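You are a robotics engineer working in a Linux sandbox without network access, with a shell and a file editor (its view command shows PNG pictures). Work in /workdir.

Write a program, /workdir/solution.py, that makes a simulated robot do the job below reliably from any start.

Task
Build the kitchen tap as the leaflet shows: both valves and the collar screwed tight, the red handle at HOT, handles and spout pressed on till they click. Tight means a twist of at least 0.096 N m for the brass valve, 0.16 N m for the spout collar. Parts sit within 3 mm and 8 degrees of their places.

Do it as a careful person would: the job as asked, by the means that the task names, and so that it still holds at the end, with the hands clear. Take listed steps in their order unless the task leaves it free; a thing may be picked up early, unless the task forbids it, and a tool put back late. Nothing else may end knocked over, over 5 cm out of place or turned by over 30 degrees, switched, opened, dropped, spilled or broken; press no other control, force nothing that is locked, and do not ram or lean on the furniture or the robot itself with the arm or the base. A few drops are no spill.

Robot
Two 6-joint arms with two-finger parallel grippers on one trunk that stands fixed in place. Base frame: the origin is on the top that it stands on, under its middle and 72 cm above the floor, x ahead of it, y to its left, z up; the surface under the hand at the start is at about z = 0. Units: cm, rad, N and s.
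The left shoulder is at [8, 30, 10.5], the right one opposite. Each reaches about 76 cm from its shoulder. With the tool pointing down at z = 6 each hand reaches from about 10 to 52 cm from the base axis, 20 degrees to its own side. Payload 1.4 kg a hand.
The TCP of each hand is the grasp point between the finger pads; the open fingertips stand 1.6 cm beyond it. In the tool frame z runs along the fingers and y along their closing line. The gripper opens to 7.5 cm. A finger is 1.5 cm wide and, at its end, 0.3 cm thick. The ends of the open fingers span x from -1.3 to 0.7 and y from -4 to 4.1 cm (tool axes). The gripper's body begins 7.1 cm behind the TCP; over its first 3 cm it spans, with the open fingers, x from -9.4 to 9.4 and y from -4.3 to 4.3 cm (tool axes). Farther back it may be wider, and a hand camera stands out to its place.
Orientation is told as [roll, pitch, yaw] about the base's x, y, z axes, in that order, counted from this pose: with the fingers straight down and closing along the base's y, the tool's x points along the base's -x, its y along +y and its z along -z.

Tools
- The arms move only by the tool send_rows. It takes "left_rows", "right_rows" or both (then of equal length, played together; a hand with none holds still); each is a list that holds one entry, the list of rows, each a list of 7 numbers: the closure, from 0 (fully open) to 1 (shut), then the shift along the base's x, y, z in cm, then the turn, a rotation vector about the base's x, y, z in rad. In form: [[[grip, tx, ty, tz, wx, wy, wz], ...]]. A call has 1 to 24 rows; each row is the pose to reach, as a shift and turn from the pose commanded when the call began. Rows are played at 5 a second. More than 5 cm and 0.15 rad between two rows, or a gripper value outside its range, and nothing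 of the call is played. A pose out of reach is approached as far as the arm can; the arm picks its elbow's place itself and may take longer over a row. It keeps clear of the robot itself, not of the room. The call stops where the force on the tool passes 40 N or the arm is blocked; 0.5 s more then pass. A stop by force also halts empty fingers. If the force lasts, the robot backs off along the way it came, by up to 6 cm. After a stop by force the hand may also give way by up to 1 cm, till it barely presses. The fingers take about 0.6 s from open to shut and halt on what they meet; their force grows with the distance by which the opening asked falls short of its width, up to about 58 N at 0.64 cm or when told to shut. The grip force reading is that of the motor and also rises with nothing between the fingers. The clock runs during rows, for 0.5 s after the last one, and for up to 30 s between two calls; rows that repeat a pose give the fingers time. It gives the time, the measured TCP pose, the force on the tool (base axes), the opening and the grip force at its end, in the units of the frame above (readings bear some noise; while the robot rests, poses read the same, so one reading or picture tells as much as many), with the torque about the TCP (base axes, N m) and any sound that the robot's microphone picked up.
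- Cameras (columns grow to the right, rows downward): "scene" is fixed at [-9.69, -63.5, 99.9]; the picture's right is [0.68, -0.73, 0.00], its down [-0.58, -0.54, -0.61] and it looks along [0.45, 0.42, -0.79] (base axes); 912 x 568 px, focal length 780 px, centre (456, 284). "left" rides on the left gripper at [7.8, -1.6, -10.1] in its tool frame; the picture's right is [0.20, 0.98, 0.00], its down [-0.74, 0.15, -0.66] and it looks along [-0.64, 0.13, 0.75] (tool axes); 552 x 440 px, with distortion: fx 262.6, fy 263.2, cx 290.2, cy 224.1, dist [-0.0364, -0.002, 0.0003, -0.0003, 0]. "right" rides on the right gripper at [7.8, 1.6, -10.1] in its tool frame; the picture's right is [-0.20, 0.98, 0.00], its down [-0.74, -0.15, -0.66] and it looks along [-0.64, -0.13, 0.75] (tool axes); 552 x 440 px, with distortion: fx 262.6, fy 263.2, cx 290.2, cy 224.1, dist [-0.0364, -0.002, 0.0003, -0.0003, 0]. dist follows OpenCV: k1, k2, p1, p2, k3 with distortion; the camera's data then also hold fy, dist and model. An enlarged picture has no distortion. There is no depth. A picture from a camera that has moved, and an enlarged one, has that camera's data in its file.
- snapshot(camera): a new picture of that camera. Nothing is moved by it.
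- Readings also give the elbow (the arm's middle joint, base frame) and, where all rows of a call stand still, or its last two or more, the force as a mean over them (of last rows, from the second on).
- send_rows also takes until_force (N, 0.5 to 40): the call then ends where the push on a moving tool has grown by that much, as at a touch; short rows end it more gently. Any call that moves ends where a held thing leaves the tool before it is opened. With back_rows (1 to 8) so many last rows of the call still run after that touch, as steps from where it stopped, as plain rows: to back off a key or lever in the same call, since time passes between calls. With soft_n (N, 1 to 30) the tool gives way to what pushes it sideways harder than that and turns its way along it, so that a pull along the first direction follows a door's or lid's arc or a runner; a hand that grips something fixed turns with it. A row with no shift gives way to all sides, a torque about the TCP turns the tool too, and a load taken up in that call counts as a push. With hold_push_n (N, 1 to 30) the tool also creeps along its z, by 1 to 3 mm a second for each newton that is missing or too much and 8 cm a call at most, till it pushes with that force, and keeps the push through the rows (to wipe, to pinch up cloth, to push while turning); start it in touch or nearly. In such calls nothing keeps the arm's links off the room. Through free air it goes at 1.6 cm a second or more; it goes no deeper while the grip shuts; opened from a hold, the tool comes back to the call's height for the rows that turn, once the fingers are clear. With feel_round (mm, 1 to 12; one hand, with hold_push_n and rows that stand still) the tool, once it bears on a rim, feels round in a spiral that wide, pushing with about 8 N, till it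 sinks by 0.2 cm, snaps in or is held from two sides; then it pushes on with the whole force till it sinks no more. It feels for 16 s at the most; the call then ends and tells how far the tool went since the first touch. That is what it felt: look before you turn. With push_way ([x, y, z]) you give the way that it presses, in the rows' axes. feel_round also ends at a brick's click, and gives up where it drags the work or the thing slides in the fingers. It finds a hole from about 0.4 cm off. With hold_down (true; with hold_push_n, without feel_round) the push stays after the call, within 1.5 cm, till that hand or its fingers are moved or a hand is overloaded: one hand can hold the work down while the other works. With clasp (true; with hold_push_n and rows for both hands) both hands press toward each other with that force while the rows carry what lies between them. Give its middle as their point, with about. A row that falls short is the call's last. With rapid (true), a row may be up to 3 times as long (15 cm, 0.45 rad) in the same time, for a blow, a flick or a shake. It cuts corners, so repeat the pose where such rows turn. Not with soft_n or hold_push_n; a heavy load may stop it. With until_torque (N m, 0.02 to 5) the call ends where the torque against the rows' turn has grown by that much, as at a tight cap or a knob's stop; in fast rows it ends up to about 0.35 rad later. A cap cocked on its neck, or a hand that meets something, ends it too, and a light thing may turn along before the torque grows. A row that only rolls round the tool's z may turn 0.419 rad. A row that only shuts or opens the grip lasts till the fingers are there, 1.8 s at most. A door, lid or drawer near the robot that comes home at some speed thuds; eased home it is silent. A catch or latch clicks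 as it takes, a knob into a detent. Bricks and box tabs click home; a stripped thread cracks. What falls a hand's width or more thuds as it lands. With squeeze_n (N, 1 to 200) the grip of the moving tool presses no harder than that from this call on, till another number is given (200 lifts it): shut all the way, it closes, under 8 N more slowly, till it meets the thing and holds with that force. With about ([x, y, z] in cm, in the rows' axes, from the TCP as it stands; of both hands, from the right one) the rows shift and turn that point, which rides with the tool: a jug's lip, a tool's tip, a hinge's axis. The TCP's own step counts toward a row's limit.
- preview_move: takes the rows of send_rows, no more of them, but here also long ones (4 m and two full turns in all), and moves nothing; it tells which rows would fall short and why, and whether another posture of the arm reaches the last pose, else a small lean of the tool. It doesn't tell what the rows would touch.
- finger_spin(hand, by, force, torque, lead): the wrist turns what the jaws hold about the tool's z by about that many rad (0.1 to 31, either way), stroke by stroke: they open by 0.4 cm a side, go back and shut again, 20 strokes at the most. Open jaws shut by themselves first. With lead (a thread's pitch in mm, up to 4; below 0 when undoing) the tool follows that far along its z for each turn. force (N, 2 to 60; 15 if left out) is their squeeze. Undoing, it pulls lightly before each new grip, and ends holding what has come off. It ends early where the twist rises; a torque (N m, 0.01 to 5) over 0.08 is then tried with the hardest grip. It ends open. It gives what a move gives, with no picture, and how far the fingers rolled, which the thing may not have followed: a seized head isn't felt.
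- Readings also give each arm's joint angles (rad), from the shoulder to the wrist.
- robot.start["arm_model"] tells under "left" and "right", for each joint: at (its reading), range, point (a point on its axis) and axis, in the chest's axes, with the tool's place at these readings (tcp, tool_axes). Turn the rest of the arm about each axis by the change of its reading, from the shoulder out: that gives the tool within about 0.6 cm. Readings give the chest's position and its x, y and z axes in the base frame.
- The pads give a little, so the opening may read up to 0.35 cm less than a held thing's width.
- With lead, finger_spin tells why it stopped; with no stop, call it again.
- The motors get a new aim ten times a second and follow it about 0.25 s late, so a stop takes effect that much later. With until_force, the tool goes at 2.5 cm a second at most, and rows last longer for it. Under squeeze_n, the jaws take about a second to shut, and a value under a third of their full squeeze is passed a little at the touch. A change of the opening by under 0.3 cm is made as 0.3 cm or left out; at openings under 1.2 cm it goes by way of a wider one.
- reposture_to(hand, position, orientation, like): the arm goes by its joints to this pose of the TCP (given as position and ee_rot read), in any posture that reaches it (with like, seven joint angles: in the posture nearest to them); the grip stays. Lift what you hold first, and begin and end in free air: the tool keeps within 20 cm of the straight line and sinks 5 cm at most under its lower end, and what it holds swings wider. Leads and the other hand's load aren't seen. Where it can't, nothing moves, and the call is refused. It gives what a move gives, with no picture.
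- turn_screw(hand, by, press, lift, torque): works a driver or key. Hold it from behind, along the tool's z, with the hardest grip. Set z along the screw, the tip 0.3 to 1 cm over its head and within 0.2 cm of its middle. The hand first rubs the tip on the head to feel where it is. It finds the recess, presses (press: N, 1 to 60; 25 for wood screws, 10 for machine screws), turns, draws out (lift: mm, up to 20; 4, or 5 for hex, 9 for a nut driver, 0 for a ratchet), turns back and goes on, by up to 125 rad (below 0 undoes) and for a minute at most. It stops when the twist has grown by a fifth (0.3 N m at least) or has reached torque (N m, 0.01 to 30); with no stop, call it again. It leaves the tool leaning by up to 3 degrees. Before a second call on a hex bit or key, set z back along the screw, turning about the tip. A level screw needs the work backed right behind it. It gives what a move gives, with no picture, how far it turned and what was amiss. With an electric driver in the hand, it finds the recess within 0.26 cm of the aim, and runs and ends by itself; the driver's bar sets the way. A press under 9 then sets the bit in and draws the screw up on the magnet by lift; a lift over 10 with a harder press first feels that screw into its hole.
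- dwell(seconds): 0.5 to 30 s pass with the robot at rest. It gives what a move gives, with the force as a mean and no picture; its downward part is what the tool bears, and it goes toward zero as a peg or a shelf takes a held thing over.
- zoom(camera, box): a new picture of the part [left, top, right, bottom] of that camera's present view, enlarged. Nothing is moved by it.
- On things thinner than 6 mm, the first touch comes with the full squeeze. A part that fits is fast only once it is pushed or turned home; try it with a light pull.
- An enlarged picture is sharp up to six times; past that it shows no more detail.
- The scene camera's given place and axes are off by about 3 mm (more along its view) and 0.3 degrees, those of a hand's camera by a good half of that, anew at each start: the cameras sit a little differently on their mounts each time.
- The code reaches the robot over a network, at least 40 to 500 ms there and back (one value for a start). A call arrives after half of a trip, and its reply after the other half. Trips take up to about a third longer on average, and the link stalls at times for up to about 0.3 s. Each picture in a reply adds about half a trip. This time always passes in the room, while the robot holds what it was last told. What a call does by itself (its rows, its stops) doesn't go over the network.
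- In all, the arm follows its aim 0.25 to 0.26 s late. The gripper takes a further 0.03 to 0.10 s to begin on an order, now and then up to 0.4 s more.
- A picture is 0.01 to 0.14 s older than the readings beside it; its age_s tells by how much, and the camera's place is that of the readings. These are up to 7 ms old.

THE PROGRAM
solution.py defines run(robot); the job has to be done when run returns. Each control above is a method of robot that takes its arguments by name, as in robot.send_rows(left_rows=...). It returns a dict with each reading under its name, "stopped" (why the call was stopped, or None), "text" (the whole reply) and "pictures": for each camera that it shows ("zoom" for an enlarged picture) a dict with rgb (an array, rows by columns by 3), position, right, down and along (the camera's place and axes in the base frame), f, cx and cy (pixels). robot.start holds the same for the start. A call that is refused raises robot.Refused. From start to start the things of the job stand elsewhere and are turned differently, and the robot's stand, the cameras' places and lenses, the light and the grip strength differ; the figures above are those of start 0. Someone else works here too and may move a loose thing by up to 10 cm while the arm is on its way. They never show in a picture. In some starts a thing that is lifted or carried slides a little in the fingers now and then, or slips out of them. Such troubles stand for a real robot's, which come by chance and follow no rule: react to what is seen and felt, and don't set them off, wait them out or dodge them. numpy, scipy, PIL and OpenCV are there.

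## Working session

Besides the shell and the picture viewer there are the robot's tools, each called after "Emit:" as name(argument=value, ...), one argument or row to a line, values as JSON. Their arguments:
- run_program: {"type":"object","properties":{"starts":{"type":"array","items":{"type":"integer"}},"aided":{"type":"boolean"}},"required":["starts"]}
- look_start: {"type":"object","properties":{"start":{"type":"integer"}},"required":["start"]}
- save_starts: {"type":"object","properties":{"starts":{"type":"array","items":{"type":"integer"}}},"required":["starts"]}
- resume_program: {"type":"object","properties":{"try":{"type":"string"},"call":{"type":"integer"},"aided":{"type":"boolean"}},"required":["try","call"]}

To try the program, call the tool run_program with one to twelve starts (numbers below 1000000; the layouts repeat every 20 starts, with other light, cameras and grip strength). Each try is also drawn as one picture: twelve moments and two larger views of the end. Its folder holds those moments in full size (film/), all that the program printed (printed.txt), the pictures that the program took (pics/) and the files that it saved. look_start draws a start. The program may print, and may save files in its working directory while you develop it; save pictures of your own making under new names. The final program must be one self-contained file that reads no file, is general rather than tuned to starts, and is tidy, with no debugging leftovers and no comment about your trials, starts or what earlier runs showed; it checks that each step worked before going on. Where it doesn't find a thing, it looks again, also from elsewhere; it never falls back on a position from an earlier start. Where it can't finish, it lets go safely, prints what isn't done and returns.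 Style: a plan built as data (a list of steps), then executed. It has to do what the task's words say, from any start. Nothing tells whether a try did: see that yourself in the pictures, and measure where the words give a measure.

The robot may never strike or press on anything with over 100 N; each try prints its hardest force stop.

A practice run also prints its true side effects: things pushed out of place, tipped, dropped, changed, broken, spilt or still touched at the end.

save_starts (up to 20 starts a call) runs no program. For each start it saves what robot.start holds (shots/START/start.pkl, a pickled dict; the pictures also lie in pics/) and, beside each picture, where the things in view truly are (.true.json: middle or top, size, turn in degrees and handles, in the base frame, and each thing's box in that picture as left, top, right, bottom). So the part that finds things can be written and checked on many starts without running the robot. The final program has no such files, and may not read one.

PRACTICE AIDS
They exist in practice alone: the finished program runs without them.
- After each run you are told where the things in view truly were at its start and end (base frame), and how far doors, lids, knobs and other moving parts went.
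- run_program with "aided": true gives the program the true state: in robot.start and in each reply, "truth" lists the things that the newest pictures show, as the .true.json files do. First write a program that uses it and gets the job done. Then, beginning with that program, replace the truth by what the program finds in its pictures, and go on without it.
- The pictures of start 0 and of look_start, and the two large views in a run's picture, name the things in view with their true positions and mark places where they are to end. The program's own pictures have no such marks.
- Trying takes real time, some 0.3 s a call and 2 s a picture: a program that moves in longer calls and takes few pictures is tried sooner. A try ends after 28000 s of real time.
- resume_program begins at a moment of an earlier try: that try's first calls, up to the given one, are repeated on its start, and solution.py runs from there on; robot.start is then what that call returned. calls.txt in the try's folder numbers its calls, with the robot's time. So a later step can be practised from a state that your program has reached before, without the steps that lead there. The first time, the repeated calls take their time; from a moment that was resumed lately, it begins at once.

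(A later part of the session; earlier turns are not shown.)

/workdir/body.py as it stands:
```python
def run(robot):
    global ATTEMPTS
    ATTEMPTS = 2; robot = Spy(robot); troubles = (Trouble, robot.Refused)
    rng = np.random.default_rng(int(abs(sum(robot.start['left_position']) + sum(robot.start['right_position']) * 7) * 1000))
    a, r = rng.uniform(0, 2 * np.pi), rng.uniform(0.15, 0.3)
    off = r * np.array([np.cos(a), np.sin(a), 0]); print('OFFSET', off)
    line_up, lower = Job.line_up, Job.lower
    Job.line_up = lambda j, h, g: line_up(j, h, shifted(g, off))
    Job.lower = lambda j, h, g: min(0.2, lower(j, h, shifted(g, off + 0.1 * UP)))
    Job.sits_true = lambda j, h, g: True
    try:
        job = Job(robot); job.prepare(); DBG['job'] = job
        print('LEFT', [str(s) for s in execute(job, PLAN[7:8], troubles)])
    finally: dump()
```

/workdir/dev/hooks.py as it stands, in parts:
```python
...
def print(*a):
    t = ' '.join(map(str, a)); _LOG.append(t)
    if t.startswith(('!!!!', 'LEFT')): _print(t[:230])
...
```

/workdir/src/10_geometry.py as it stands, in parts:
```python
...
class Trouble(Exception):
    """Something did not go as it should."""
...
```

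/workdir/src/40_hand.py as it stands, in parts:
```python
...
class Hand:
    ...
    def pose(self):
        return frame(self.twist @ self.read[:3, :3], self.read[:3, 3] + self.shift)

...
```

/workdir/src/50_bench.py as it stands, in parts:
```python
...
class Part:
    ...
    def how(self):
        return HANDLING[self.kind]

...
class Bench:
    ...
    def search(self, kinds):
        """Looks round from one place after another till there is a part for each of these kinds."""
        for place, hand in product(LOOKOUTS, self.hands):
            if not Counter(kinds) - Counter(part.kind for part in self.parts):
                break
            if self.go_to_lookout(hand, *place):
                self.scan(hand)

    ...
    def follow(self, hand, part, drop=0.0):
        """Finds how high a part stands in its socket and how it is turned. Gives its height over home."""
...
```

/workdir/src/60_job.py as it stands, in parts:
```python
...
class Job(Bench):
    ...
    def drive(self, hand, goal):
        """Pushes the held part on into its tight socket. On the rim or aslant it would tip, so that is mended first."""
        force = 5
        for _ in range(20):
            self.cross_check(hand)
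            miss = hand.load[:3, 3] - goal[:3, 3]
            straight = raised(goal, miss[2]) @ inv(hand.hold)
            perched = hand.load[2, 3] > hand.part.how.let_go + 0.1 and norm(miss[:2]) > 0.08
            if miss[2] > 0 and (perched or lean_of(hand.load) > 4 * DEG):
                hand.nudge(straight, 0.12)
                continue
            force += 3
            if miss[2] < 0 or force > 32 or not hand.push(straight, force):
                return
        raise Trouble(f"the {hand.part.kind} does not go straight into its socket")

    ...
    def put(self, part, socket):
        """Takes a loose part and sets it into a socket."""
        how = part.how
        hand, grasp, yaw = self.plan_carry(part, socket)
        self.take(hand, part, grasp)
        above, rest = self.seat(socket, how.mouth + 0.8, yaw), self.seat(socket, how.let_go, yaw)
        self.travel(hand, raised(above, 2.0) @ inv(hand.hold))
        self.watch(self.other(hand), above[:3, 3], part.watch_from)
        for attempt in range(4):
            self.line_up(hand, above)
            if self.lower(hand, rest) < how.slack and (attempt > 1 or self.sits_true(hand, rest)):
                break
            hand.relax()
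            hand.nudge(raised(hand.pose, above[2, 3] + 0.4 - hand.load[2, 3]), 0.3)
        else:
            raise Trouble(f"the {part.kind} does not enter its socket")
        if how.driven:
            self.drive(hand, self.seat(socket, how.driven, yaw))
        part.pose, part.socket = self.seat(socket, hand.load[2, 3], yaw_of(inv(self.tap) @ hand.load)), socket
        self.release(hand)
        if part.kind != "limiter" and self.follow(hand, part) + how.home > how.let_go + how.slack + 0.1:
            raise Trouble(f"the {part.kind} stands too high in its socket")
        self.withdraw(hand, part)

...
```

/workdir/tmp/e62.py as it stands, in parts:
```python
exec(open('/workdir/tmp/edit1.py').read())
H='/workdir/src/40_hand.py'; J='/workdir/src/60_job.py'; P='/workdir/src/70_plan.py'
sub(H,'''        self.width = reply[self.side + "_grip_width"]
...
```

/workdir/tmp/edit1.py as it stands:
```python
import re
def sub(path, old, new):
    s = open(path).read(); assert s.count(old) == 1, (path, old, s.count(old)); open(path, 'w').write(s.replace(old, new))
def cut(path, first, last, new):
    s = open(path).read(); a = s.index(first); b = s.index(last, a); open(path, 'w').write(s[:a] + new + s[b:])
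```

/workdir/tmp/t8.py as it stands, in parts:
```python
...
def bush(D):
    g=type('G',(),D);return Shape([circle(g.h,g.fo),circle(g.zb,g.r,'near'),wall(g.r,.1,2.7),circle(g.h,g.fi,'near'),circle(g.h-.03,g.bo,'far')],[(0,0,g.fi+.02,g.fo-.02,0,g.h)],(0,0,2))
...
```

Emit:
run_program(
  starts=[114,32,29,100,21,34,37,43],
  aided=true,
)

```text
start 114: the program ran to its end; ended at 246 s after 148 calls; force stops 0; side effects: none; picture: runs/034_start114/film.png
truly, at the start (base frame, cm): valve shroud middle [24.0, -26.8, 2.1], turned -90.0 degrees; valve shroud middle [27.5, -33.2, 2.1], turned -90.0 degrees; flow limiter middle [25.0, -13.0, 1.8], turned -90.0 degrees; spout bush middle [25.0, -5.5, 2.6], turned -90.0 degrees; brass valve middle [35.5, 13.0, 3.9], turned -90.0 degrees; red tap handle middle [42.5, 19.7, 2.7], turned -90.0 degrees; brass valve middle [42.8, 13.0, 3.9], turned -90.0 degrees; blue tap handle middle [38.3, 25.7, 2.7], turned -90.0 degrees; spout collar middle [25.0, 2.0, 2.3], turned -90.0 degrees; swan neck spout middle [33.2, -27.0, 3.4], turned -125.0 degrees; tap leaflet middle [59.4, -45.5, 13.3], turned -87.0 degrees; tap body middle [36.5, -4.0, 6.0], turned -90.0 degrees; tap kit board middle [32.5, -4.0, 1.4], turned -90.0 degrees; vice jaw middle [41.4, 64.0, 9.3], slid to -0.2 (shut -0.2, open 5.5); worktop end piece middle [72.0, 45.0, 19.4], turned 0.0 degrees; orange t-shirt middle [7.7, -59.7, 4.4], its own corners (two of the hem, then the upper outer ends) [[-1.7, -60.5, 0.3], [8.7, -57.9, 0.2], [-0.4, -72.6, 1.2], [0.8, -53.8, 0.1]], the middle of its top edge [18.7, -62.9, 0.5], 12% lying open
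truly, at the end (base frame, cm): valve shroud middle [27.5, -33.2, 2.1], turned -90.0 degrees; flow limiter middle [25.0, -13.0, 1.8], turned -90.0 degrees; spout bush middle [36.5, -4.0, 8.6], turned -98.0 degrees; brass valve middle [35.5, 13.0, 3.9], turned -90.0 degrees; red tap handle middle [42.5, 19.7, 2.7], turned -90.0 degrees; brass valve middle [42.8, 13.0, 3.9], turned -90.0 degrees; blue tap handle middle [38.3, 25.7, 2.7], turned -90.0 degrees; spout collar middle [25.0, 2.0, 2.3], turned -90.0 degrees; swan neck spout middle [33.2, -27.0, 3.4], turned -125.0 degrees; tap body middle [36.5, -4.0, 6.0], turned -90.0 degrees; tap kit board middle [32.5, -4.0, 1.4], turned -90.0 degrees; vice handle middle [29.3, 64.0, 5.7], turned to 0.0 degrees (shut 0.0, open 4900.0); vice jaw middle [41.4, 64.0, 9.3], slid to -0.2 (shut -0.2, open 5.5)
truly, parts that move: vice jaw slides from -2 (shut) to 55 (open) mm: -2 at the start, -2 to -2 on the way, -2 at the end; vice handle turns from 0 (shut) to 4900 (open) degrees: 0 at the start, 0 to 0 on the way, 0 at the end
!!!! trouble Trouble('the bush is not seen in its socket') ['perform:1640', 'put:1446', 'follow:1244']
!!!! trouble Trouble('the bush is not seen in its socket') ['perform:1641', 'press:1525', 'approach:1461', 'follow:1244']
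LEFT ['bush at middle']

start 32: the program ran to its end; ended at 250 s after 145 calls; force stops 0; side effects: none; picture: runs/034_start32/film.png
truly, at the start (base frame, cm): valve shroud middle [24.0, -26.8, 2.1], turned -90.0 degrees; valve shroud middle [27.5, -33.2, 2.1], turned -90.0 degrees; flow limiter middle [25.0, -13.0, 1.8], turned -90.0 degrees; spout bush middle [25.0, -5.5, 2.6], turned -90.0 degrees; brass valve middle [35.5, 13.0, 3.9], turned -90.0 degrees; red tap handle middle [42.5, 19.7, 2.7], turned -90.0 degrees; brass valve middle [42.8, 13.0, 3.9], turned -90.0 degrees; blue tap handle middle [38.3, 25.7, 2.7], turned -90.0 degrees; spout collar middle [25.0, 2.0, 2.3], turned -90.0 degrees; swan neck spout middle [33.2, -27.0, 3.4], turned -125.0 degrees; tap leaflet middle [59.6, -43.7, 13.3], turned -90.0 degrees; tap body middle [36.5, -4.0, 6.0], turned -90.0 degrees; tap kit board middle [32.5, -4.0, 1.4], turned -90.0 degrees; vice jaw middle [41.4, 64.0, 9.3], slid to -0.2 (shut -0.2, open 5.5); worktop end piece middle [72.0, 45.0, 19.4], turned 0.0 degrees; vice handle middle [29.3, 64.0, 5.7], turned to 0.0 degrees (shut 0.0, open 4900.0)
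truly, at the end (base frame, cm): valve shroud middle [24.0, -26.8, 2.1], turned -90.0 degrees; valve shroud middle [27.5, -33.2, 2.1], turned -90.0 degrees; flow limiter middle [25.0, -13.0, 1.8], turned -90.0 degrees; spout bush middle [36.5, -4.0, 8.8], turned -103.0 degrees; brass valve middle [35.5, 13.0, 3.9], turned -90.0 degrees; red tap handle middle [42.5, 19.7, 2.7], turned -90.0 degrees; brass valve middle [42.8, 13.0, 3.9], turned -90.0 degrees; blue tap handle middle [38.3, 25.7, 2.7], turned -90.0 degrees; spout collar middle [25.0, 2.0, 2.3], turned -90.0 degrees; swan neck spout middle [33.2, -27.0, 3.4], turned -125.0 degrees; tap body middle [36.5, -4.0, 6.0], turned -90.0 degrees; tap kit board middle [32.5, -4.0, 1.4], turned -90.0 degrees; vice handle middle [29.3, 64.0, 5.7], turned to 0.0 degrees (shut 0.0, open 4900.0); vice jaw middle [41.4, 64.0, 9.3], slid to -0.2 (shut -0.2, open 5.5)
truly, parts that move: vice jaw slides from -2 (shut) to 55 (open) mm: -2 at the start, -2 to -2 on the way, -2 at the end; vice handle turns from 0 (shut) to 4900 (open) degrees: 0 at the start, 0 to 0 on the way, 0 at the end
LEFT []

start 29: the program ran to its end; ended at 311 s after 172 calls; force stops 0; side effects: none; picture: runs/034_start29/film.png
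truly, at the start (base frame, cm): valve shroud middle [24.0, -26.8, 2.1], turned -90.0 degrees; valve shroud middle [27.5, -33.2, 2.1], turned -90.0 degrees; flow limiter middle [25.0, -13.0, 1.8], turned -90.0 degrees; spout bush middle [25.0, -5.5, 2.6], turned -90.0 degrees; brass valve middle [35.5, 13.0, 3.9], turned -90.0 degrees; red tap handle middle [42.5, 19.7, 2.7], turned -90.0 degrees; brass valve middle [42.8, 13.0, 3.9], turned -90.0 degrees; blue tap handle middle [38.3, 25.7, 2.7], turned -90.0 degrees; spout collar middle [25.0, 2.0, 2.3], turned -90.0 degrees; swan neck spout middle [33.2, -27.0, 3.4], turned -125.0 degrees; tap leaflet middle [57.8, -45.2, 13.3], turned -88.0 degrees; tap body middle [36.5, -4.0, 6.0], turned -90.0 degrees; tap kit board middle [32.5, -4.0, 1.4], turned -90.0 degrees; vice jaw middle [41.4, 64.0, 9.3], slid to -0.2 (shut -0.2, open 5.5); worktop end piece middle [72.0, 45.0, 19.4], turned 0.0 degrees; orange t-shirt middle [7.7, -59.7, 4.4], its own corners (two of the hem, then the upper outer ends) [[-1.7, -60.5, 0.3], [8.7, -57.9, 0.2], [-0.4, -72.6, 1.2], [0.8, -53.8, 0.1]], the middle of its top edge [18.7, -62.9, 0.5], 12% lying open
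truly, at the end (base frame, cm): valve shroud middle [24.0, -26.8, 2.1], turned -90.0 degrees; flow limiter middle [25.0, -13.0, 1.8], turned -90.0 degrees; spout bush middle [36.6, -3.9, 8.8], turned -86.0 degrees; brass valve middle [35.5, 13.0, 3.9], turned -90.0 degrees; red tap handle middle [42.5, 19.7, 2.7], turned -90.0 degrees; brass valve middle [42.8, 13.0, 3.9], turned -90.0 degrees; blue tap handle middle [38.3, 25.7, 2.7], turned -90.0 degrees; spout collar middle [25.0, 2.0, 2.3], turned -90.0 degrees; swan neck spout middle [33.2, -26.9, 3.4], turned -125.0 degrees; tap body middle [36.5, -4.0, 6.0], turned -90.0 degrees; tap kit board middle [32.5, -4.0, 1.4], turned -90.0 degrees; vice handle middle [29.3, 64.0, 5.7], turned to 0.0 degrees (shut 0.0, open 4900.0); vice jaw middle [41.4, 64.0, 9.3], slid to -0.2 (shut -0.2, open 5.5)
truly, parts that move: vice jaw slides from -2 (shut) to 55 (open) mm: -2 at the start, -2 to -2 on the way, -2 at the end; vice handle turns from 0 (shut) to 4900 (open) degrees: 0 at the start, 0 to 0 on the way, 0 at the end
LEFT []

start 100: the program ran to its end; ended at 251 s after 151 calls; force stops 0; side effects: none; picture: runs/034_start100/film.png
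truly, at the start (base frame, cm): valve shroud middle [24.0, -26.8, 2.1], turned -90.0 degrees; valve shroud middle [27.5, -33.2, 2.1], turned -90.0 degrees; flow limiter middle [25.0, -13.0, 1.8], turned -90.0 degrees; spout bush middle [25.0, -5.5, 2.6], turned -90.0 degrees; brass valve middle [35.5, 13.0, 3.9], turned -90.0 degrees; red tap handle middle [42.5, 19.7, 2.7], turned -90.0 degrees; brass valve middle [42.8, 13.0, 3.9], turned -90.0 degrees; blue tap handle middle [38.3, 25.7, 2.7], turned -90.0 degrees; spout collar middle [25.0, 2.0, 2.3], turned -90.0 degrees; swan neck spout middle [33.2, -27.0, 3.4], turned -125.0 degrees; tap leaflet middle [60.2, -45.4, 13.3], turned -90.0 degrees; tap body middle [36.5, -4.0, 6.0], turned -90.0 degrees; tap kit board middle [32.5, -4.0, 1.4], turned -90.0 degrees; vice jaw middle [41.4, 64.0, 9.3], slid to -0.2 (shut -0.2, open 5.5); worktop end piece middle [72.0, 45.0, 19.4], turned 0.0 degrees; vice handle middle [29.3, 64.0, 5.7], turned to 0.0 degrees (shut 0.0, open 4900.0)
truly, at the end (base frame, cm): valve shroud middle [24.0, -26.8, 2.1], turned -90.0 degrees; valve shroud middle [27.5, -33.2, 2.1], turned -90.0 degrees; flow limiter middle [25.0, -13.0, 1.8], turned -90.0 degrees; spout bush middle [36.5, -4.0, 8.6], turned -102.0 degrees; brass valve middle [35.5, 13.0, 3.9], turned -90.0 degrees; red tap handle middle [42.5, 19.7, 2.7], turned -90.0 degrees; brass valve middle [42.8, 13.0, 3.9], turned -90.0 degrees; blue tap handle middle [38.3, 25.7, 2.7], turned -90.0 degrees; spout collar middle [25.0, 2.0, 2.3], turned -90.0 degrees; swan neck spout middle [33.2, -27.0, 3.4], turned -125.0 degrees; tap body middle [36.5, -4.0, 6.0], turned -90.0 degrees; tap kit board middle [32.5, -4.0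, 1.4], turned -90.0 degrees; vice handle middle [29.3, 64.0, 5.7], turned to 0.0 degrees (shut 0.0, open 4900.0); vice jaw middle [41.4, 64.0, 9.3], slid to -0.2 (shut -0.2, open 5.5)
truly, parts that move: vice jaw slides from -2 (shut) to 55 (open) mm: -2 at the start, -2 to -2 on the way, -2 at the end; vice handle turns from 0 (shut) to 4900 (open) degrees: 0 at the start, 0 to 0 on the way, 0 at the end
!!!! trouble Trouble('the bush is not seen in its socket') ['perform:1640', 'put:1446', 'follow:1244']
!!!! trouble Trouble('the bush is not seen in its socket') ['perform:1641', 'press:1525', 'approach:1461', 'follow:1244']
LEFT ['bush at middle']

start 21: the program ran to its end; ended at 287 s after 158 calls; force stops 0; side effects: none; picture: runs/034_start21/film.png
truly, at the start (base frame, cm): valve shroud middle [24.0, -26.8, 2.1], turned -90.0 degrees; valve shroud middle [27.5, -33.2, 2.1], turned -90.0 degrees; flow limiter middle [25.0, -13.0, 1.8], turned -90.0 degrees; spout bush middle [25.0, -5.5, 2.6], turned -90.0 degrees; brass valve middle [35.5, 13.0, 3.9], turned -90.0 degrees; red tap handle middle [42.5, 19.7, 2.7], turned -90.0 degrees; brass valve middle [42.8, 13.0, 3.9], turned -90.0 degrees; blue tap handle middle [38.3, 25.7, 2.7], turned -90.0 degrees; spout collar middle [25.0, 2.0, 2.3], turned -90.0 degrees; swan neck spout middle [33.2, -27.0, 3.4], turned -125.0 degrees; tap leaflet middle [59.2, -45.4, 13.3], turned -86.0 degrees; tap body middle [36.5, -4.0, 6.0], turned -90.0 degrees; tap kit board middle [32.5, -4.0, 1.4], turned -90.0 degrees; vice jaw middle [41.4, 64.0, 9.3], slid to -0.2 (shut -0.2, open 5.5); worktop end piece middle [72.0, 45.0, 19.4], turned 0.0 degrees; orange t-shirt middle [7.7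, -59.7, 4.4], its own corners (two of the hem, then the upper outer ends) [[-1.7, -60.5, 0.3], [8.7, -57.9, 0.2], [-0.4, -72.6, 1.2], [0.8, -53.8, 0.1]], the middle of its top edge [18.7, -62.9, 0.5], 12% lying open
truly, at the end (base frame, cm): valve shroud middle [27.5, -33.2, 2.1], turned -90.0 degrees; flow limiter middle [25.0, -13.0, 1.8], turned -90.0 degrees; spout bush middle [36.5, -4.0, 8.6], turned -110.0 degrees; brass valve middle [35.5, 13.0, 3.9], turned -90.0 degrees; red tap handle middle [42.5, 19.7, 2.7], turned -90.0 degrees; brass valve middle [42.8, 13.0, 3.9], turned -90.0 degrees; blue tap handle middle [38.3, 25.7, 2.7], turned -90.0 degrees; spout collar middle [25.0, 2.0, 2.3], turned -90.0 degrees; swan neck spout middle [33.2, -27.0, 3.4], turned -125.0 degrees; tap body middle [36.5, -4.0, 6.0], turned -90.0 degrees; tap kit board middle [32.5, -4.0, 1.4], turned -90.0 degrees
truly, parts that move: vice jaw slides from -2 (shut) to 55 (open) mm: -2 at the start, -2 to -2 on the way, -2 at the end
!!!! trouble Trouble('the bush is not where it was') ['perform:1640', 'put:1430', 'take:1352', 'locate:1236']
!!!! trouble Trouble('the bush is not seen in its socket') ['perform:1640', 'put:1446', 'follow:1244']
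LEFT ['bush at middle']

start 34: the program ran to its end; ended at 290 s after 153 calls; force stops 0; side effects: none; picture: runs/034_start34/film.png
truly, at the start (base frame, cm): valve shroud middle [24.0, -26.8, 2.1], turned -90.0 degrees; valve shroud middle [27.5, -33.2, 2.1], turned -90.0 degrees; brass valve middle [35.5, 13.0, 3.9], turned -90.0 degrees; red tap handle middle [42.5, 19.7, 2.7], turned -90.0 degrees; brass valve middle [42.8, 13.0, 3.9], turned -90.0 degrees; blue tap handle middle [38.3, 25.7, 2.7], turned -90.0 degrees; spout collar middle [25.0, 2.0, 2.3], turned -90.0 degrees; swan neck spout middle [33.2, -27.0, 3.4], turned -125.0 degrees; tap leaflet middle [59.4, -45.5, 13.3], turned -87.0 degrees; tap body middle [36.5, -4.0, 6.0], turned -90.0 degrees; tap kit board middle [32.5, -4.0, 1.4], turned -90.0 degrees; vice jaw middle [41.4, 64.0, 9.3], slid to -0.2 (shut -0.2, open 5.5); worktop end piece middle [72.0, 45.0, 19.4], turned 0.0 degrees; orange t-shirt middle [7.7, -59.7, 4.4], its own corners (two of the hem, then the upper outer ends) [[-1.7, -60.5, 0.3], [8.7, -57.9, 0.2], [-0.4, -72.6, 1.2], [0.8, -53.8, 0.1]], the middle of its top edge [18.7, -62.9, 0.5], 12% lying open
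truly, at the end (base frame, cm): valve shroud middle [24.0, -26.8, 2.1], turned -90.0 degrees; valve shroud middle [27.5, -33.2, 2.1], turned -90.0 degrees; flow limiter middle [25.0, -13.0, 1.8], turned -90.0 degrees; spout bush middle [36.5, -4.0, 8.8], turned -99.0 degrees; brass valve middle [35.5, 13.0, 3.9], turned -90.0 degrees; red tap handle middle [42.5, 19.7, 2.7], turned -90.0 degrees; brass valve middle [42.8, 13.0, 3.9], turned -90.0 degrees; blue tap handle middle [38.3, 25.7, 2.7], turned -90.0 degrees; spout collar middle [25.0, 2.0, 2.3], turned -90.0 degrees; swan neck spout middle [33.2, -26.9, 3.4], turned -125.0 degrees; tap body middle [36.5, -4.0, 6.0], turned -90.0 degrees; tap kit board middle [32.5, -4.0, 1.4], turned -90.0 degrees; vice handle middle [29.3, 64.0, 5.7], turned to 0.0 degrees (shut 0.0, open 4900.0); vice jaw middle [41.4, 64.0, 9.3], slid to -0.2 (shut -0.2, open 5.5)
truly, parts that move: vice jaw slides from -2 (shut) to 55 (open) mm: -2 at the start, -2 to -2 on the way, -2 at the end; vice handle turns from 0 (shut) to 4900 (open) degrees: 0 at the start, 0 to 0 on the way, 0 at the end
LEFT []

start 37: the program ran to its end; ended at 361 s after 188 calls; force stops 0; side effects: none; picture: runs/034_start37/film.png
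truly, at the start (base frame, cm): valve shroud middle [24.0, -26.8, 2.1], turned -90.0 degrees; valve shroud middle [27.5, -33.2, 2.1], turned -90.0 degrees; flow limiter middle [25.0, -13.0, 1.8], turned -90.0 degrees; spout bush middle [25.0, -5.5, 2.6], turned -90.0 degrees; brass valve middle [35.5, 13.0, 3.9], turned -90.0 degrees; red tap handle middle [42.5, 19.7, 2.7], turned -90.0 degrees; brass valve middle [42.8, 13.0, 3.9], turned -90.0 degrees; blue tap handle middle [38.3, 25.7, 2.7], turned -90.0 degrees; spout collar middle [25.0, 2.0, 2.3], turned -90.0 degrees; swan neck spout middle [33.2, -27.0, 3.4], turned -125.0 degrees; tap leaflet middle [60.6, -44.5, 13.3], turned -87.0 degrees; tap body middle [36.5, -4.0, 6.0], turned -90.0 degrees; tap kit board middle [32.5, -4.0, 1.4], turned -90.0 degrees; vice jaw middle [41.4, 64.0, 9.3], slid to -0.2 (shut -0.2, open 5.5); worktop end piece middle [72.0, 45.0, 19.4], turned 0.0 degrees; vice handle middle [29.3, 64.0, 5.7], turned to 0.0 degrees (shut 0.0, open 4900.0)
truly, at the end (base frame, cm): valve shroud middle [24.0, -26.8, 2.1], turned -90.0 degrees; valve shroud middle [27.5, -33.2, 2.1], turned -90.0 degrees; flow limiter middle [25.0, -13.0, 1.8], turned -90.0 degrees; spout bush middle [36.6, -4.0, 8.9], turned -102.0 degrees; brass valve middle [35.5, 13.0, 3.9], turned -90.0 degrees; red tap handle middle [42.5, 19.7, 2.7], turned -90.0 degrees; brass valve middle [42.8, 13.0, 3.9], turned -90.0 degrees; blue tap handle middle [38.3, 25.7, 2.7], turned -90.0 degrees; spout collar middle [25.0, 2.0, 2.3], turned -90.0 degrees; swan neck spout middle [33.3, -26.9, 3.4], turned -125.0 degrees; tap body middle [36.6, -4.0, 6.0], turned -90.0 degrees; tap kit board middle [32.5, -4.0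, 1.4], turned -90.0 degrees; vice handle middle [29.3, 64.0, 5.7], turned to 0.0 degrees (shut 0.0, open 4900.0); vice jaw middle [41.4, 64.0, 9.3], slid to -0.2 (shut -0.2, open 5.5)
truly, parts that move: vice jaw slides from -2 (shut) to 55 (open) mm: -2 at the start, -2 to -2 on the way, -2 at the end; vice handle turns from 0 (shut) to 4900 (open) degrees: 0 at the start, 0 to 0 on the way, 0 at the end
LEFT []

start 43: the program ran to its end; ended at 305 s after 170 calls; force stops 0; side effects: none; picture: runs/034_start43/film.png
truly, at the start (base frame, cm): valve shroud middle [24.0, -26.8, 2.1], turned -90.0 degrees; valve shroud middle [27.5, -33.2, 2.1], turned -90.0 degrees; flow limiter middle [25.0, -13.0, 1.8], turned -90.0 degrees; spout bush middle [25.0, -5.5, 2.6], turned -90.0 degrees; brass valve middle [35.5, 13.0, 3.9], turned -90.0 degrees; red tap handle middle [42.5, 19.7, 2.7], turned -90.0 degrees; brass valve middle [42.8, 13.0, 3.9], turned -90.0 degrees; blue tap handle middle [38.3, 25.7, 2.7], turned -90.0 degrees; spout collar middle [25.0, 2.0, 2.3], turned -90.0 degrees; swan neck spout middle [33.2, -27.0, 3.4], turned -125.0 degrees; tap leaflet middle [59.9, -43.7, 13.3], turned -93.0 degrees; tap body middle [36.5, -4.0, 6.0], turned -90.0 degrees; tap kit board middle [32.5, -4.0, 1.4], turned -90.0 degrees; vice jaw middle [41.4, 64.0, 9.3], slid to -0.2 (shut -0.2, open 5.5); worktop end piece middle [72.0, 45.0, 19.4], turned 0.0 degrees; orange t-shirt middle [7.7, -59.7, 4.4], its own corners (two of the hem, then the upper outer ends) [[-1.7, -60.5, 0.3], [8.7, -57.9, 0.2], [-0.4, -72.6, 1.2], [0.8, -53.8, 0.1]], the middle of its top edge [18.7, -62.9, 0.5], 12% lying open
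truly, at the end (base frame, cm): valve shroud middle [24.0, -26.8, 2.1], turned -90.0 degrees; valve shroud middle [27.5, -33.2, 2.1], turned -90.0 degrees; flow limiter middle [25.0, -13.0, 1.8], turned -90.0 degrees; spout bush middle [36.6, -4.0, 8.8], turned -97.0 degrees; brass valve middle [35.5, 13.0, 3.9], turned -90.0 degrees; red tap handle middle [42.5, 19.7, 2.7], turned -90.0 degrees; brass valve middle [42.8, 13.0, 3.9], turned -90.0 degrees; blue tap handle middle [38.3, 25.7, 2.7], turned -90.0 degrees; spout collar middle [25.0, 2.0, 2.3], turned -90.0 degrees; swan neck spout middle [33.3, -26.9, 3.4], turned -125.0 degrees; tap body middle [36.5, -4.0, 6.0], turned -90.0 degrees; tap kit board middle [32.5, -4.0, 1.4], turned -90.0 degrees; vice handle middle [29.3, 64.0, 5.7], turned to 0.0 degrees (shut 0.0, open 4900.0); vice jaw middle [41.4, 64.0, 9.3], slid to -0.2 (shut -0.2, open 5.5)
truly, parts that move: vice jaw slides from -2 (shut) to 55 (open) mm: -2 at the start, -2 to -2 on the way, -2 at the end; vice handle turns from 0 (shut) to 4900 (open) degrees: 0 at the start, 0 to 0 on the way, 0 at the end
!!!! trouble Trouble('the bush is not seen in its socket') ['perform:1641', 'press:1540', 'follow:1244']
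!!!! trouble Trouble('the bush is not seen in its socket') ['perform:1641', 'press:1540', 'follow:1244']
LEFT ['bush at middle']
```

```bash
cd /workdir; cat > tmp/bush2.py <<'E'
import sys,re,glob
for d in sys.argv[1:]:
  for f in sorted(glob.glob(f'/workdir/runs/{d}*/log.txt')):
    L=open(f).read().split('\n')
    on=False; out=[]
    for l in L:
        l=re.sub(r' +',' ',l).replace('[ ','[').replace(' ]',']')
        if l.startswith('OFFSET'): out.append(l)
        if 'lowered short' in l: on=True
        if not on: continue
        m=re.search(r'hold2 foot \[(\S+) (\S+) (\S+)\] bush est \[(\S+) (\S+) (\S+)\] lean (\S+)( true \(\[(.*?)\], \S+ (\S+)\))?.*F \[(.*?)\]',l)
        if m: out.append(f'\n   z{m[3]} est {m[4]},{m[5]} l{m[7]} T {m[9]} l{m[10]} F {m[11]}')
        m=re.search(r'push (\d+) (\w+) foot (\S+)',l)
        if m: out.append(f'P{m[1]}')
        m=re.search(r'follow (\S+) bush.*?(true.*?)? \|',l)
        if m: out.append(f'FOL {m[1]} {m[2] and m[2][-32:]}'); break
        if l.startswith('!!!!'): out.append(l[:70]); break
    print(f.split('/')[-2], ' '.join(out))
E
python3 tmp/bush2.py 034
```

```text
034_start100 OFFSET [0.25 0.12 0.] 
   z10.75 est 36.71,-3.9 l1.0 T 36.7, -3.9, 12.2 l2 F 0. 1.1 5.5 
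   z10.75 est 36.73,-3.9 l0.9 T 36.7, -3.9, 12.2 l2 F -1.7 -2.2 1.2 
   z10.76 est 36.73,-3.89 l0.9 T 36.7, -3.9, 12.2 l2 F -1. -0.4 1.2 
   z10.77 est 36.72,-3.88 l0.5 T 36.7, -3.9, 12.2 l2 F -1.9 -2.2 -0.1 
   z10.77 est 36.7,-3.89 l0.6 T 36.7, -3.9, 12.2 l2 F -0.4 -0.2 1.9 
   z10.65 est 36.49,-4.07 l0.8 T 36.5, -4.0, 12.1 l1 F -1.8 -1. -0.2 
   z10.57 est 36.46,-4.01 l0.5 T 36.4, -4.0, 12.0 l1 F 1.1 0.3 1.3 P8 
   z9.24 est 36.46,-4.01 l1.5 T 36.5, -4.0, 10.7 l1 F -1. -2.2 0.3 !!!! trouble Trouble('the bush is not seen in its socket') ['perform:1
034_start114 OFFSET [0.16 0.01 0.] 
   z10.74 est 36.72,-3.99 l1.2 T 36.7, -4.0, 12.2 l2 F 0.5 0.7 5.4 
   z10.74 est 36.73,-3.98 l0.9 T 36.7, -4.0, 12.2 l1 F -0.9 -0.8 2.3 
   z10.75 est 36.72,-3.96 l0.8 T 36.7, -3.9, 12.2 l1 F -1.3 -2. 2.7 
   z10.76 est 36.73,-3.95 l0.3 T 36.7, -3.9, 12.2 l1 F -1.7 -2.1 0.8 
   z10.76 est 36.72,-3.95 l0.6 T 36.7, -3.9, 12.2 l1 F 0.1 -0.7 3.6 
   z10.76 est 36.71,-3.95 l0.3 T 36.7, -3.9, 12.2 l1 F 0.3 -1. 2.1 
   z10.76 est 36.7,-3.95 l0.5 T 36.7, -3.9, 12.2 l1 F 3.1 1.2 4.7 
   z10.76 est 36.69,-3.96 l0.5 T 36.7, -3.9, 12.2 l1 F 1.5 0.3 4.6 
   z10.76 est 36.67,-3.96 l0.3 T 36.7, -3.9, 12.2 l1 F 2.6 2. 4.5 
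   z10.76 est 36.64,-3.97 l0.5 T 36.5, -4.1, 12.1 l1 F 2.4 2.5 4.6 
   z10.68 est 36.49,-4.07 l0.4 T 36.5, -4.0, 12.1 l1 F 3.3 1.6 2.9 P8 
   z9.24 est 36.49,-4.01 l2.4 T 36.5, -4.0, 10.7 l2 F -1.2 -1. 2.2 !!!! trouble Trouble('the bush is not seen in its socket') ['perform:1
034_start21 OFFSET [0.19 0.08 0.] 
   z10.76 est 36.74,-3.86 l1.4 T 36.7, -3.8, 12.2 l1 F 1.1 2.6 7.5 
   z10.76 est 36.76,-3.86 l1.3 T 36.8, -3.8, 12.2 l1 F 1.3 1.5 6. 
   z10.76 est 36.77,-3.86 l0.7 T 36.8, -3.8, 12.2 l1 F -1.4 -1.6 5. 
   z10.77 est 36.76,-3.85 l0.6 T 36.8, -3.8, 12.2 l1 F 1.4 1.6 6.6 
   z10.77 est 36.75,-3.86 l0.9 T 36.8, -3.8, 12.2 l1 F -0.1 0.1 4.2 
   z10.77 est 36.75,-3.86 l0.7 T 36.7, -3.8, 12.2 l1 F -1.6 -1.3 4. 
   z10.77 est 36.73,-3.87 l0.3 T 36.7, -3.9, 12.2 l1 F -2. -0.2 4.4 
   z10.77 est 36.71,-3.88 l0.7 T 36.7, -3.9, 12.2 l1 F 2.5 3.1 7.6 
   z10.76 est 36.69,-3.9 l0.8 T 36.7, -3.9, 12.2 l1 F 2.7 2.8 6.8 
   z10.67 est 36.47,-4.06 l1.3 T 36.5, -4.1, 12.1 l1 F 1.5 1.9 4. P8 
   z9.3 est 36.48,-3.99 l1.7 T 36.5, -4.0, 10.7 l2 F -0.5 -1.4 -0.1 !!!! trouble Trouble('the bush is not seen in its socket') ['perform:1
034_start29 OFFSET [0.04 -0.2 0.] 
   z10.87 est 36.18,-4.22 l1.1 T 36.2, -4.2, 12.3 l5 F 1.9 1.7 5.9 
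   z10.86 est 36.23,-4.21 l1.0 T 36.2, -4.2, 12.3 l5 F -3.1 -2.6 0. 
   z10.63 est 36.59,-4.13 l0.8 T 36.6, -4.1, 12.0 l4 F -2.4 -2.4 -0.4 
   z10.52 est 36.6,-4.12 l3.2 T 36.6, -4.1, 12.0 l3 F -0.3 -1.2 2.4 P8 
   z10.36 est 36.57,-4.05 l0.7 T 36.6, -4.0, 11.8 l1 F -0.2 -1.5 5.8 P11 
   z10.2 est 36.55,-4.05 l0.5 T 36.5, -4.0, 11.6 l1 F 0.9 0.7 11.5 P14 
   z10.18 est 36.55,-4.05 l0.3 T 36.5, -4.0, 11.6 l2 F -1.1 -0.8 14.6 P17 
   z9.99 est 36.54,-4.05 l0.3 T 36.5, -4.0, 11.4 l2 F -0.6 -1.8 15.7 P20 
   z9.85 est 36.54,-4.05 l0.2 T 36.5, -4.0, 11.3 l2 F -1.6 -1.8 17.8 P23 
   z9.31 est 36.52,-4.02 l1.0 T 36.5, -4.0, 10.7 l1 F -0.9 -2.1 19.6 FOL 1.12 e ([36.5, -4.0, 10.7], -86.0, 1)
034_start32 OFFSET [0.01 0.29 0.] 
   z10.77 est 36.57,-3.76 l0.4 T 36.6, -3.7, 12.2 l1 F 3.1 1.5 3.8 
   z10.77 est 36.57,-3.76 l0.8 T 36.6, -3.7, 12.2 l1 F -0.6 0.6 1.4 
   z10.77 est 36.57,-3.77 l0.7 T 36.6, -3.7, 12.2 l1 F -2.6 -1.5 1. 
   z10.76 est 36.49,-3.87 l0.3 T 36.5, -3.8, 12.2 l1 F -2.5 -1. 0.7 
   z10.72 est 36.4,-4.04 l0.7 T 36.4, -4.0, 12.2 l0 F -1. -1.2 0.2 
   z10.68 est 36.47,-4.07 l0.5 T 36.5, -4.1, 12.1 l1 F -1.4 -1.7 -0.5 P8 
   z10.36 est 36.5,-4.03 l0.8 T 36.5, -4.0, 11.8 l1 F -2.8 -2.2 5.9 P11 
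   z10.16 est 36.51,-4.04 l1.1 T 36.5, -4.0, 11.6 l1 F 0.9 0.6 10. P14 
   z9.95 est 36.51,-4.03 l0.7 T 36.5, -4.0, 11.4 l1 F 1. 1.4 13.7 P17 
   z9.32 est 36.52,-4.01 l0.7 T 36.5, -4.0, 10.8 l1 F 0.6 0.2 14.7 FOL 1.14  ([36.5, -4.0, 10.8], -102.0, 1)
034_start34 OFFSET [0.07 0.24 0.] 
   z10.74 est 36.62,-3.8 l2.0 T 36.6, -3.8, 12.2 l2 F 0.6 1.4 3.8 
   z10.74 est 36.61,-3.82 l2.0 T 36.6, -3.8, 12.2 l2 F -2.4 -2.4 -0.3 
   z10.77 est 36.61,-3.79 l0.4 T 36.6, -3.8, 12.2 l1 F -1.8 -1. 1.1 
   z10.77 est 36.61,-3.8 l0.3 T 36.6, -3.8, 12.2 l1 F 3.5 2.4 5.5 
   z10.77 est 36.6,-3.8 l0.4 T 36.6, -3.8, 12.2 l1 F -0.2 0.8 2.5 
   z10.77 est 36.6,-3.81 l0.5 T 36.6, -3.8, 12.2 l1 F 1.1 0.4 2.7 
   z10.71 est 36.47,-4.11 l1.8 T 36.4, -4.1, 12.2 l1 F 2.1 2.6 3.4 
   z10.59 est 36.49,-4.09 l0.5 T 36.4, -4.0, 12.0 l2 F 2.4 2.4 3.3 P8 
   z10.38 est 36.48,-4.1 l0.7 T 36.4, -4.1, 11.8 l2 F -2.3 -2.1 5.9 P11 
   z10.19 est 36.5,-4.06 l0.1 T 36.5, -4.0, 11.6 l2 F -1.3 -0.1 10.1 P14 
   z9.98 est 36.51,-4.03 l0.4 T 36.5, -4.0, 11.4 l2 F -0.3 1.4 13.5 P17 
   z9.97 est 36.51,-4.03 l0.3 T 36.5, -4.0, 11.4 l1 F -1.1 -0.7 16.1 P20 
   z9.76 est 36.54,-3.99 l0.4 T 36.5, -4.0, 11.2 l1 F -1.8 -1. 17.5 FOL 1.47 e ([36.5, -4.0, 11.2], -99.0, 1)
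034_start37 OFFSET [-0.27 0. 0.] 
   z10.84 est 36.16,-4.05 l3.0 T 36.1, -4.0, 12.3 l4 F 1.9 2.3 5.2 
   z10.8 est 36.21,-4.01 l0.4 T 36.2, -4.0, 12.2 l2 F -2.8 -1.4 0.4 
   z10.78 est 36.24,-4.01 l0.5 T 36.2, -4.0, 12.2 l1 F -3. -1.2 0.2 
   z10.77 est 36.28,-4.01 l1.1 T 36.3, -4.0, 12.2 l1 F -0.3 -0.9 3. 
   z10.78 est 36.3,-4.02 l0.7 T 36.3, -4.0, 12.2 l1 F 0.5 1.1 6.2 
   z10.78 est 36.32,-4.01 l0.6 T 36.3, -4.0, 12.2 l1 F 0.4 2.1 5. 
   z10.78 est 36.36,-4.01 l0.4 T 36.3, -4.0, 12.2 l1 F 0.4 1.3 7.1 
   z10.72 est 36.61,-4. l0.4 T 36.6, -4.0, 12.2 l2 F -3.1 -0.4 2.2 
   z10.72 est 36.6,-4.01 l0.6 T 36.6, -4.0, 12.1 l2 F -1.6 -0.1 2.5 
   z10.71 est 36.61,-4.01 l0.5 T 36.6, -4.0, 12.1 l2 F -4.1 -1.4 1.6 
   z10.71 est 36.61,-4.02 l0.5 T 36.6, -4.0, 12.1 l1 F -0.7 0.4 5.2 
   z10.7 est 36.6,-4.02 l0.4 T 36.6, -4.0, 12.1 l1 F 1.1 2. 4.8 
   z10.69 est 36.59,-4.02 l0.1 T 36.6, -4.0, 12.1 l1 F 0.4 1.5 5.1 
   z10.68 est 36.57,-4.02 l0.2 T 36.6, -4.0, 12.1 l1 F 1.5 1.8 5.1 
   z10.65 est 36.55,-4.04 l0.2 T 36.6, -4.0, 12.1 l1 F 1.8 0.8 4.2 P8 
   z10.41 est 36.53,-4.03 l0.3 T 36.6, -4.0, 11.8 l1 F -2.8 -1.8 4.2 P11 
   z10.18 est 36.53,-4.02 l0.2 T 36.6, -4.0, 11.6 l1 F -0.8 -1.4 8.8 P14 
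   z10.15 est 36.53,-4.02 l0.1 T 36.6, -4.0, 11.6 l1 F -1.2 -1.5 12.7 P17 
   z9.98 est 36.52,-4.02 l0.2 T 36.6, -4.0, 11.4 l1 F -1.5 -1. 15. P20 
   z9.79 est 36.51,-4.02 l0.3 T 36.5, -4.0, 11.2 l2 F -2.1 -2.1 18. FOL 1.69  ([36.5, -4.0, 11.2], -102.0, 2)
034_start43 OFFSET [-0.16 0.05 0.] 
   z10.64 est 36.49,-3.97 l1.4 T 36.5, -3.9, 12.1 l3 F 3.4 2.1 1. P8 
   z10.37 est 36.49,-3.97 l0.3 T 36.5, -3.9, 11.8 l2 F -0.9 1.6 7.1 P11 
   z10.18 est 36.49,-3.97 l0.6 T 36.5, -3.9, 11.6 l2 F -1.8 -0.5 9.8 P14 
   z9.98 est 36.5,-3.99 l0.7 T 36.5, -3.9, 11.4 l2 F -0.4 0. 13.5 P17 
   z9.68 est 36.49,-4. l0.9 T 36.5, -4.0, 11.1 l2 F 0.5 0.6 14.7 FOL 1.37 e ([36.5, -4.0, 11.1], -97.0, 2)
```

```bash
cd /workdir; python3 - <<'E'
exec(open('/workdir/tmp/edit1.py').read())
sub('src/60_job.py','''        force = 5
        for _ in range(20):''','''        force = 5
        for _ in range(32):''')
sub('src/60_job.py','''        if part.kind != "limiter" and self.follow(hand, part) + how.home > how.let_go + how.slack + 0.1:
''','''        drop = max(0.0, part.pose[2, 3] - how.home) * bool(how.driven)  # past the tight place it may fall home
        if part.kind != "limiter" and self.follow(hand, part, drop) + how.home > how.let_go + how.slack + 0.1:
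''')
E
cp body.py tmp/body_bushoffset.py
printf 'def run(robot):\n    dev_run(robot, 10, 6)\n' > body.py; ./mk.sh; cat > tmp/troubles.sh <<'E'
#!/bin/bash
for d in /workdir/runs/$1*; do echo "$(basename $d): $(grep -a '^!!!!\|^LEFT' $d/log.txt | sed "s/!!!! trouble //; s/Trouble(//; s/'perform:[0-9]*', //" | cut -c1-130 | tr '\n' '|')"; done
E
chmod +x tmp/troubles.sh
```

```text
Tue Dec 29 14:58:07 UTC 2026
```

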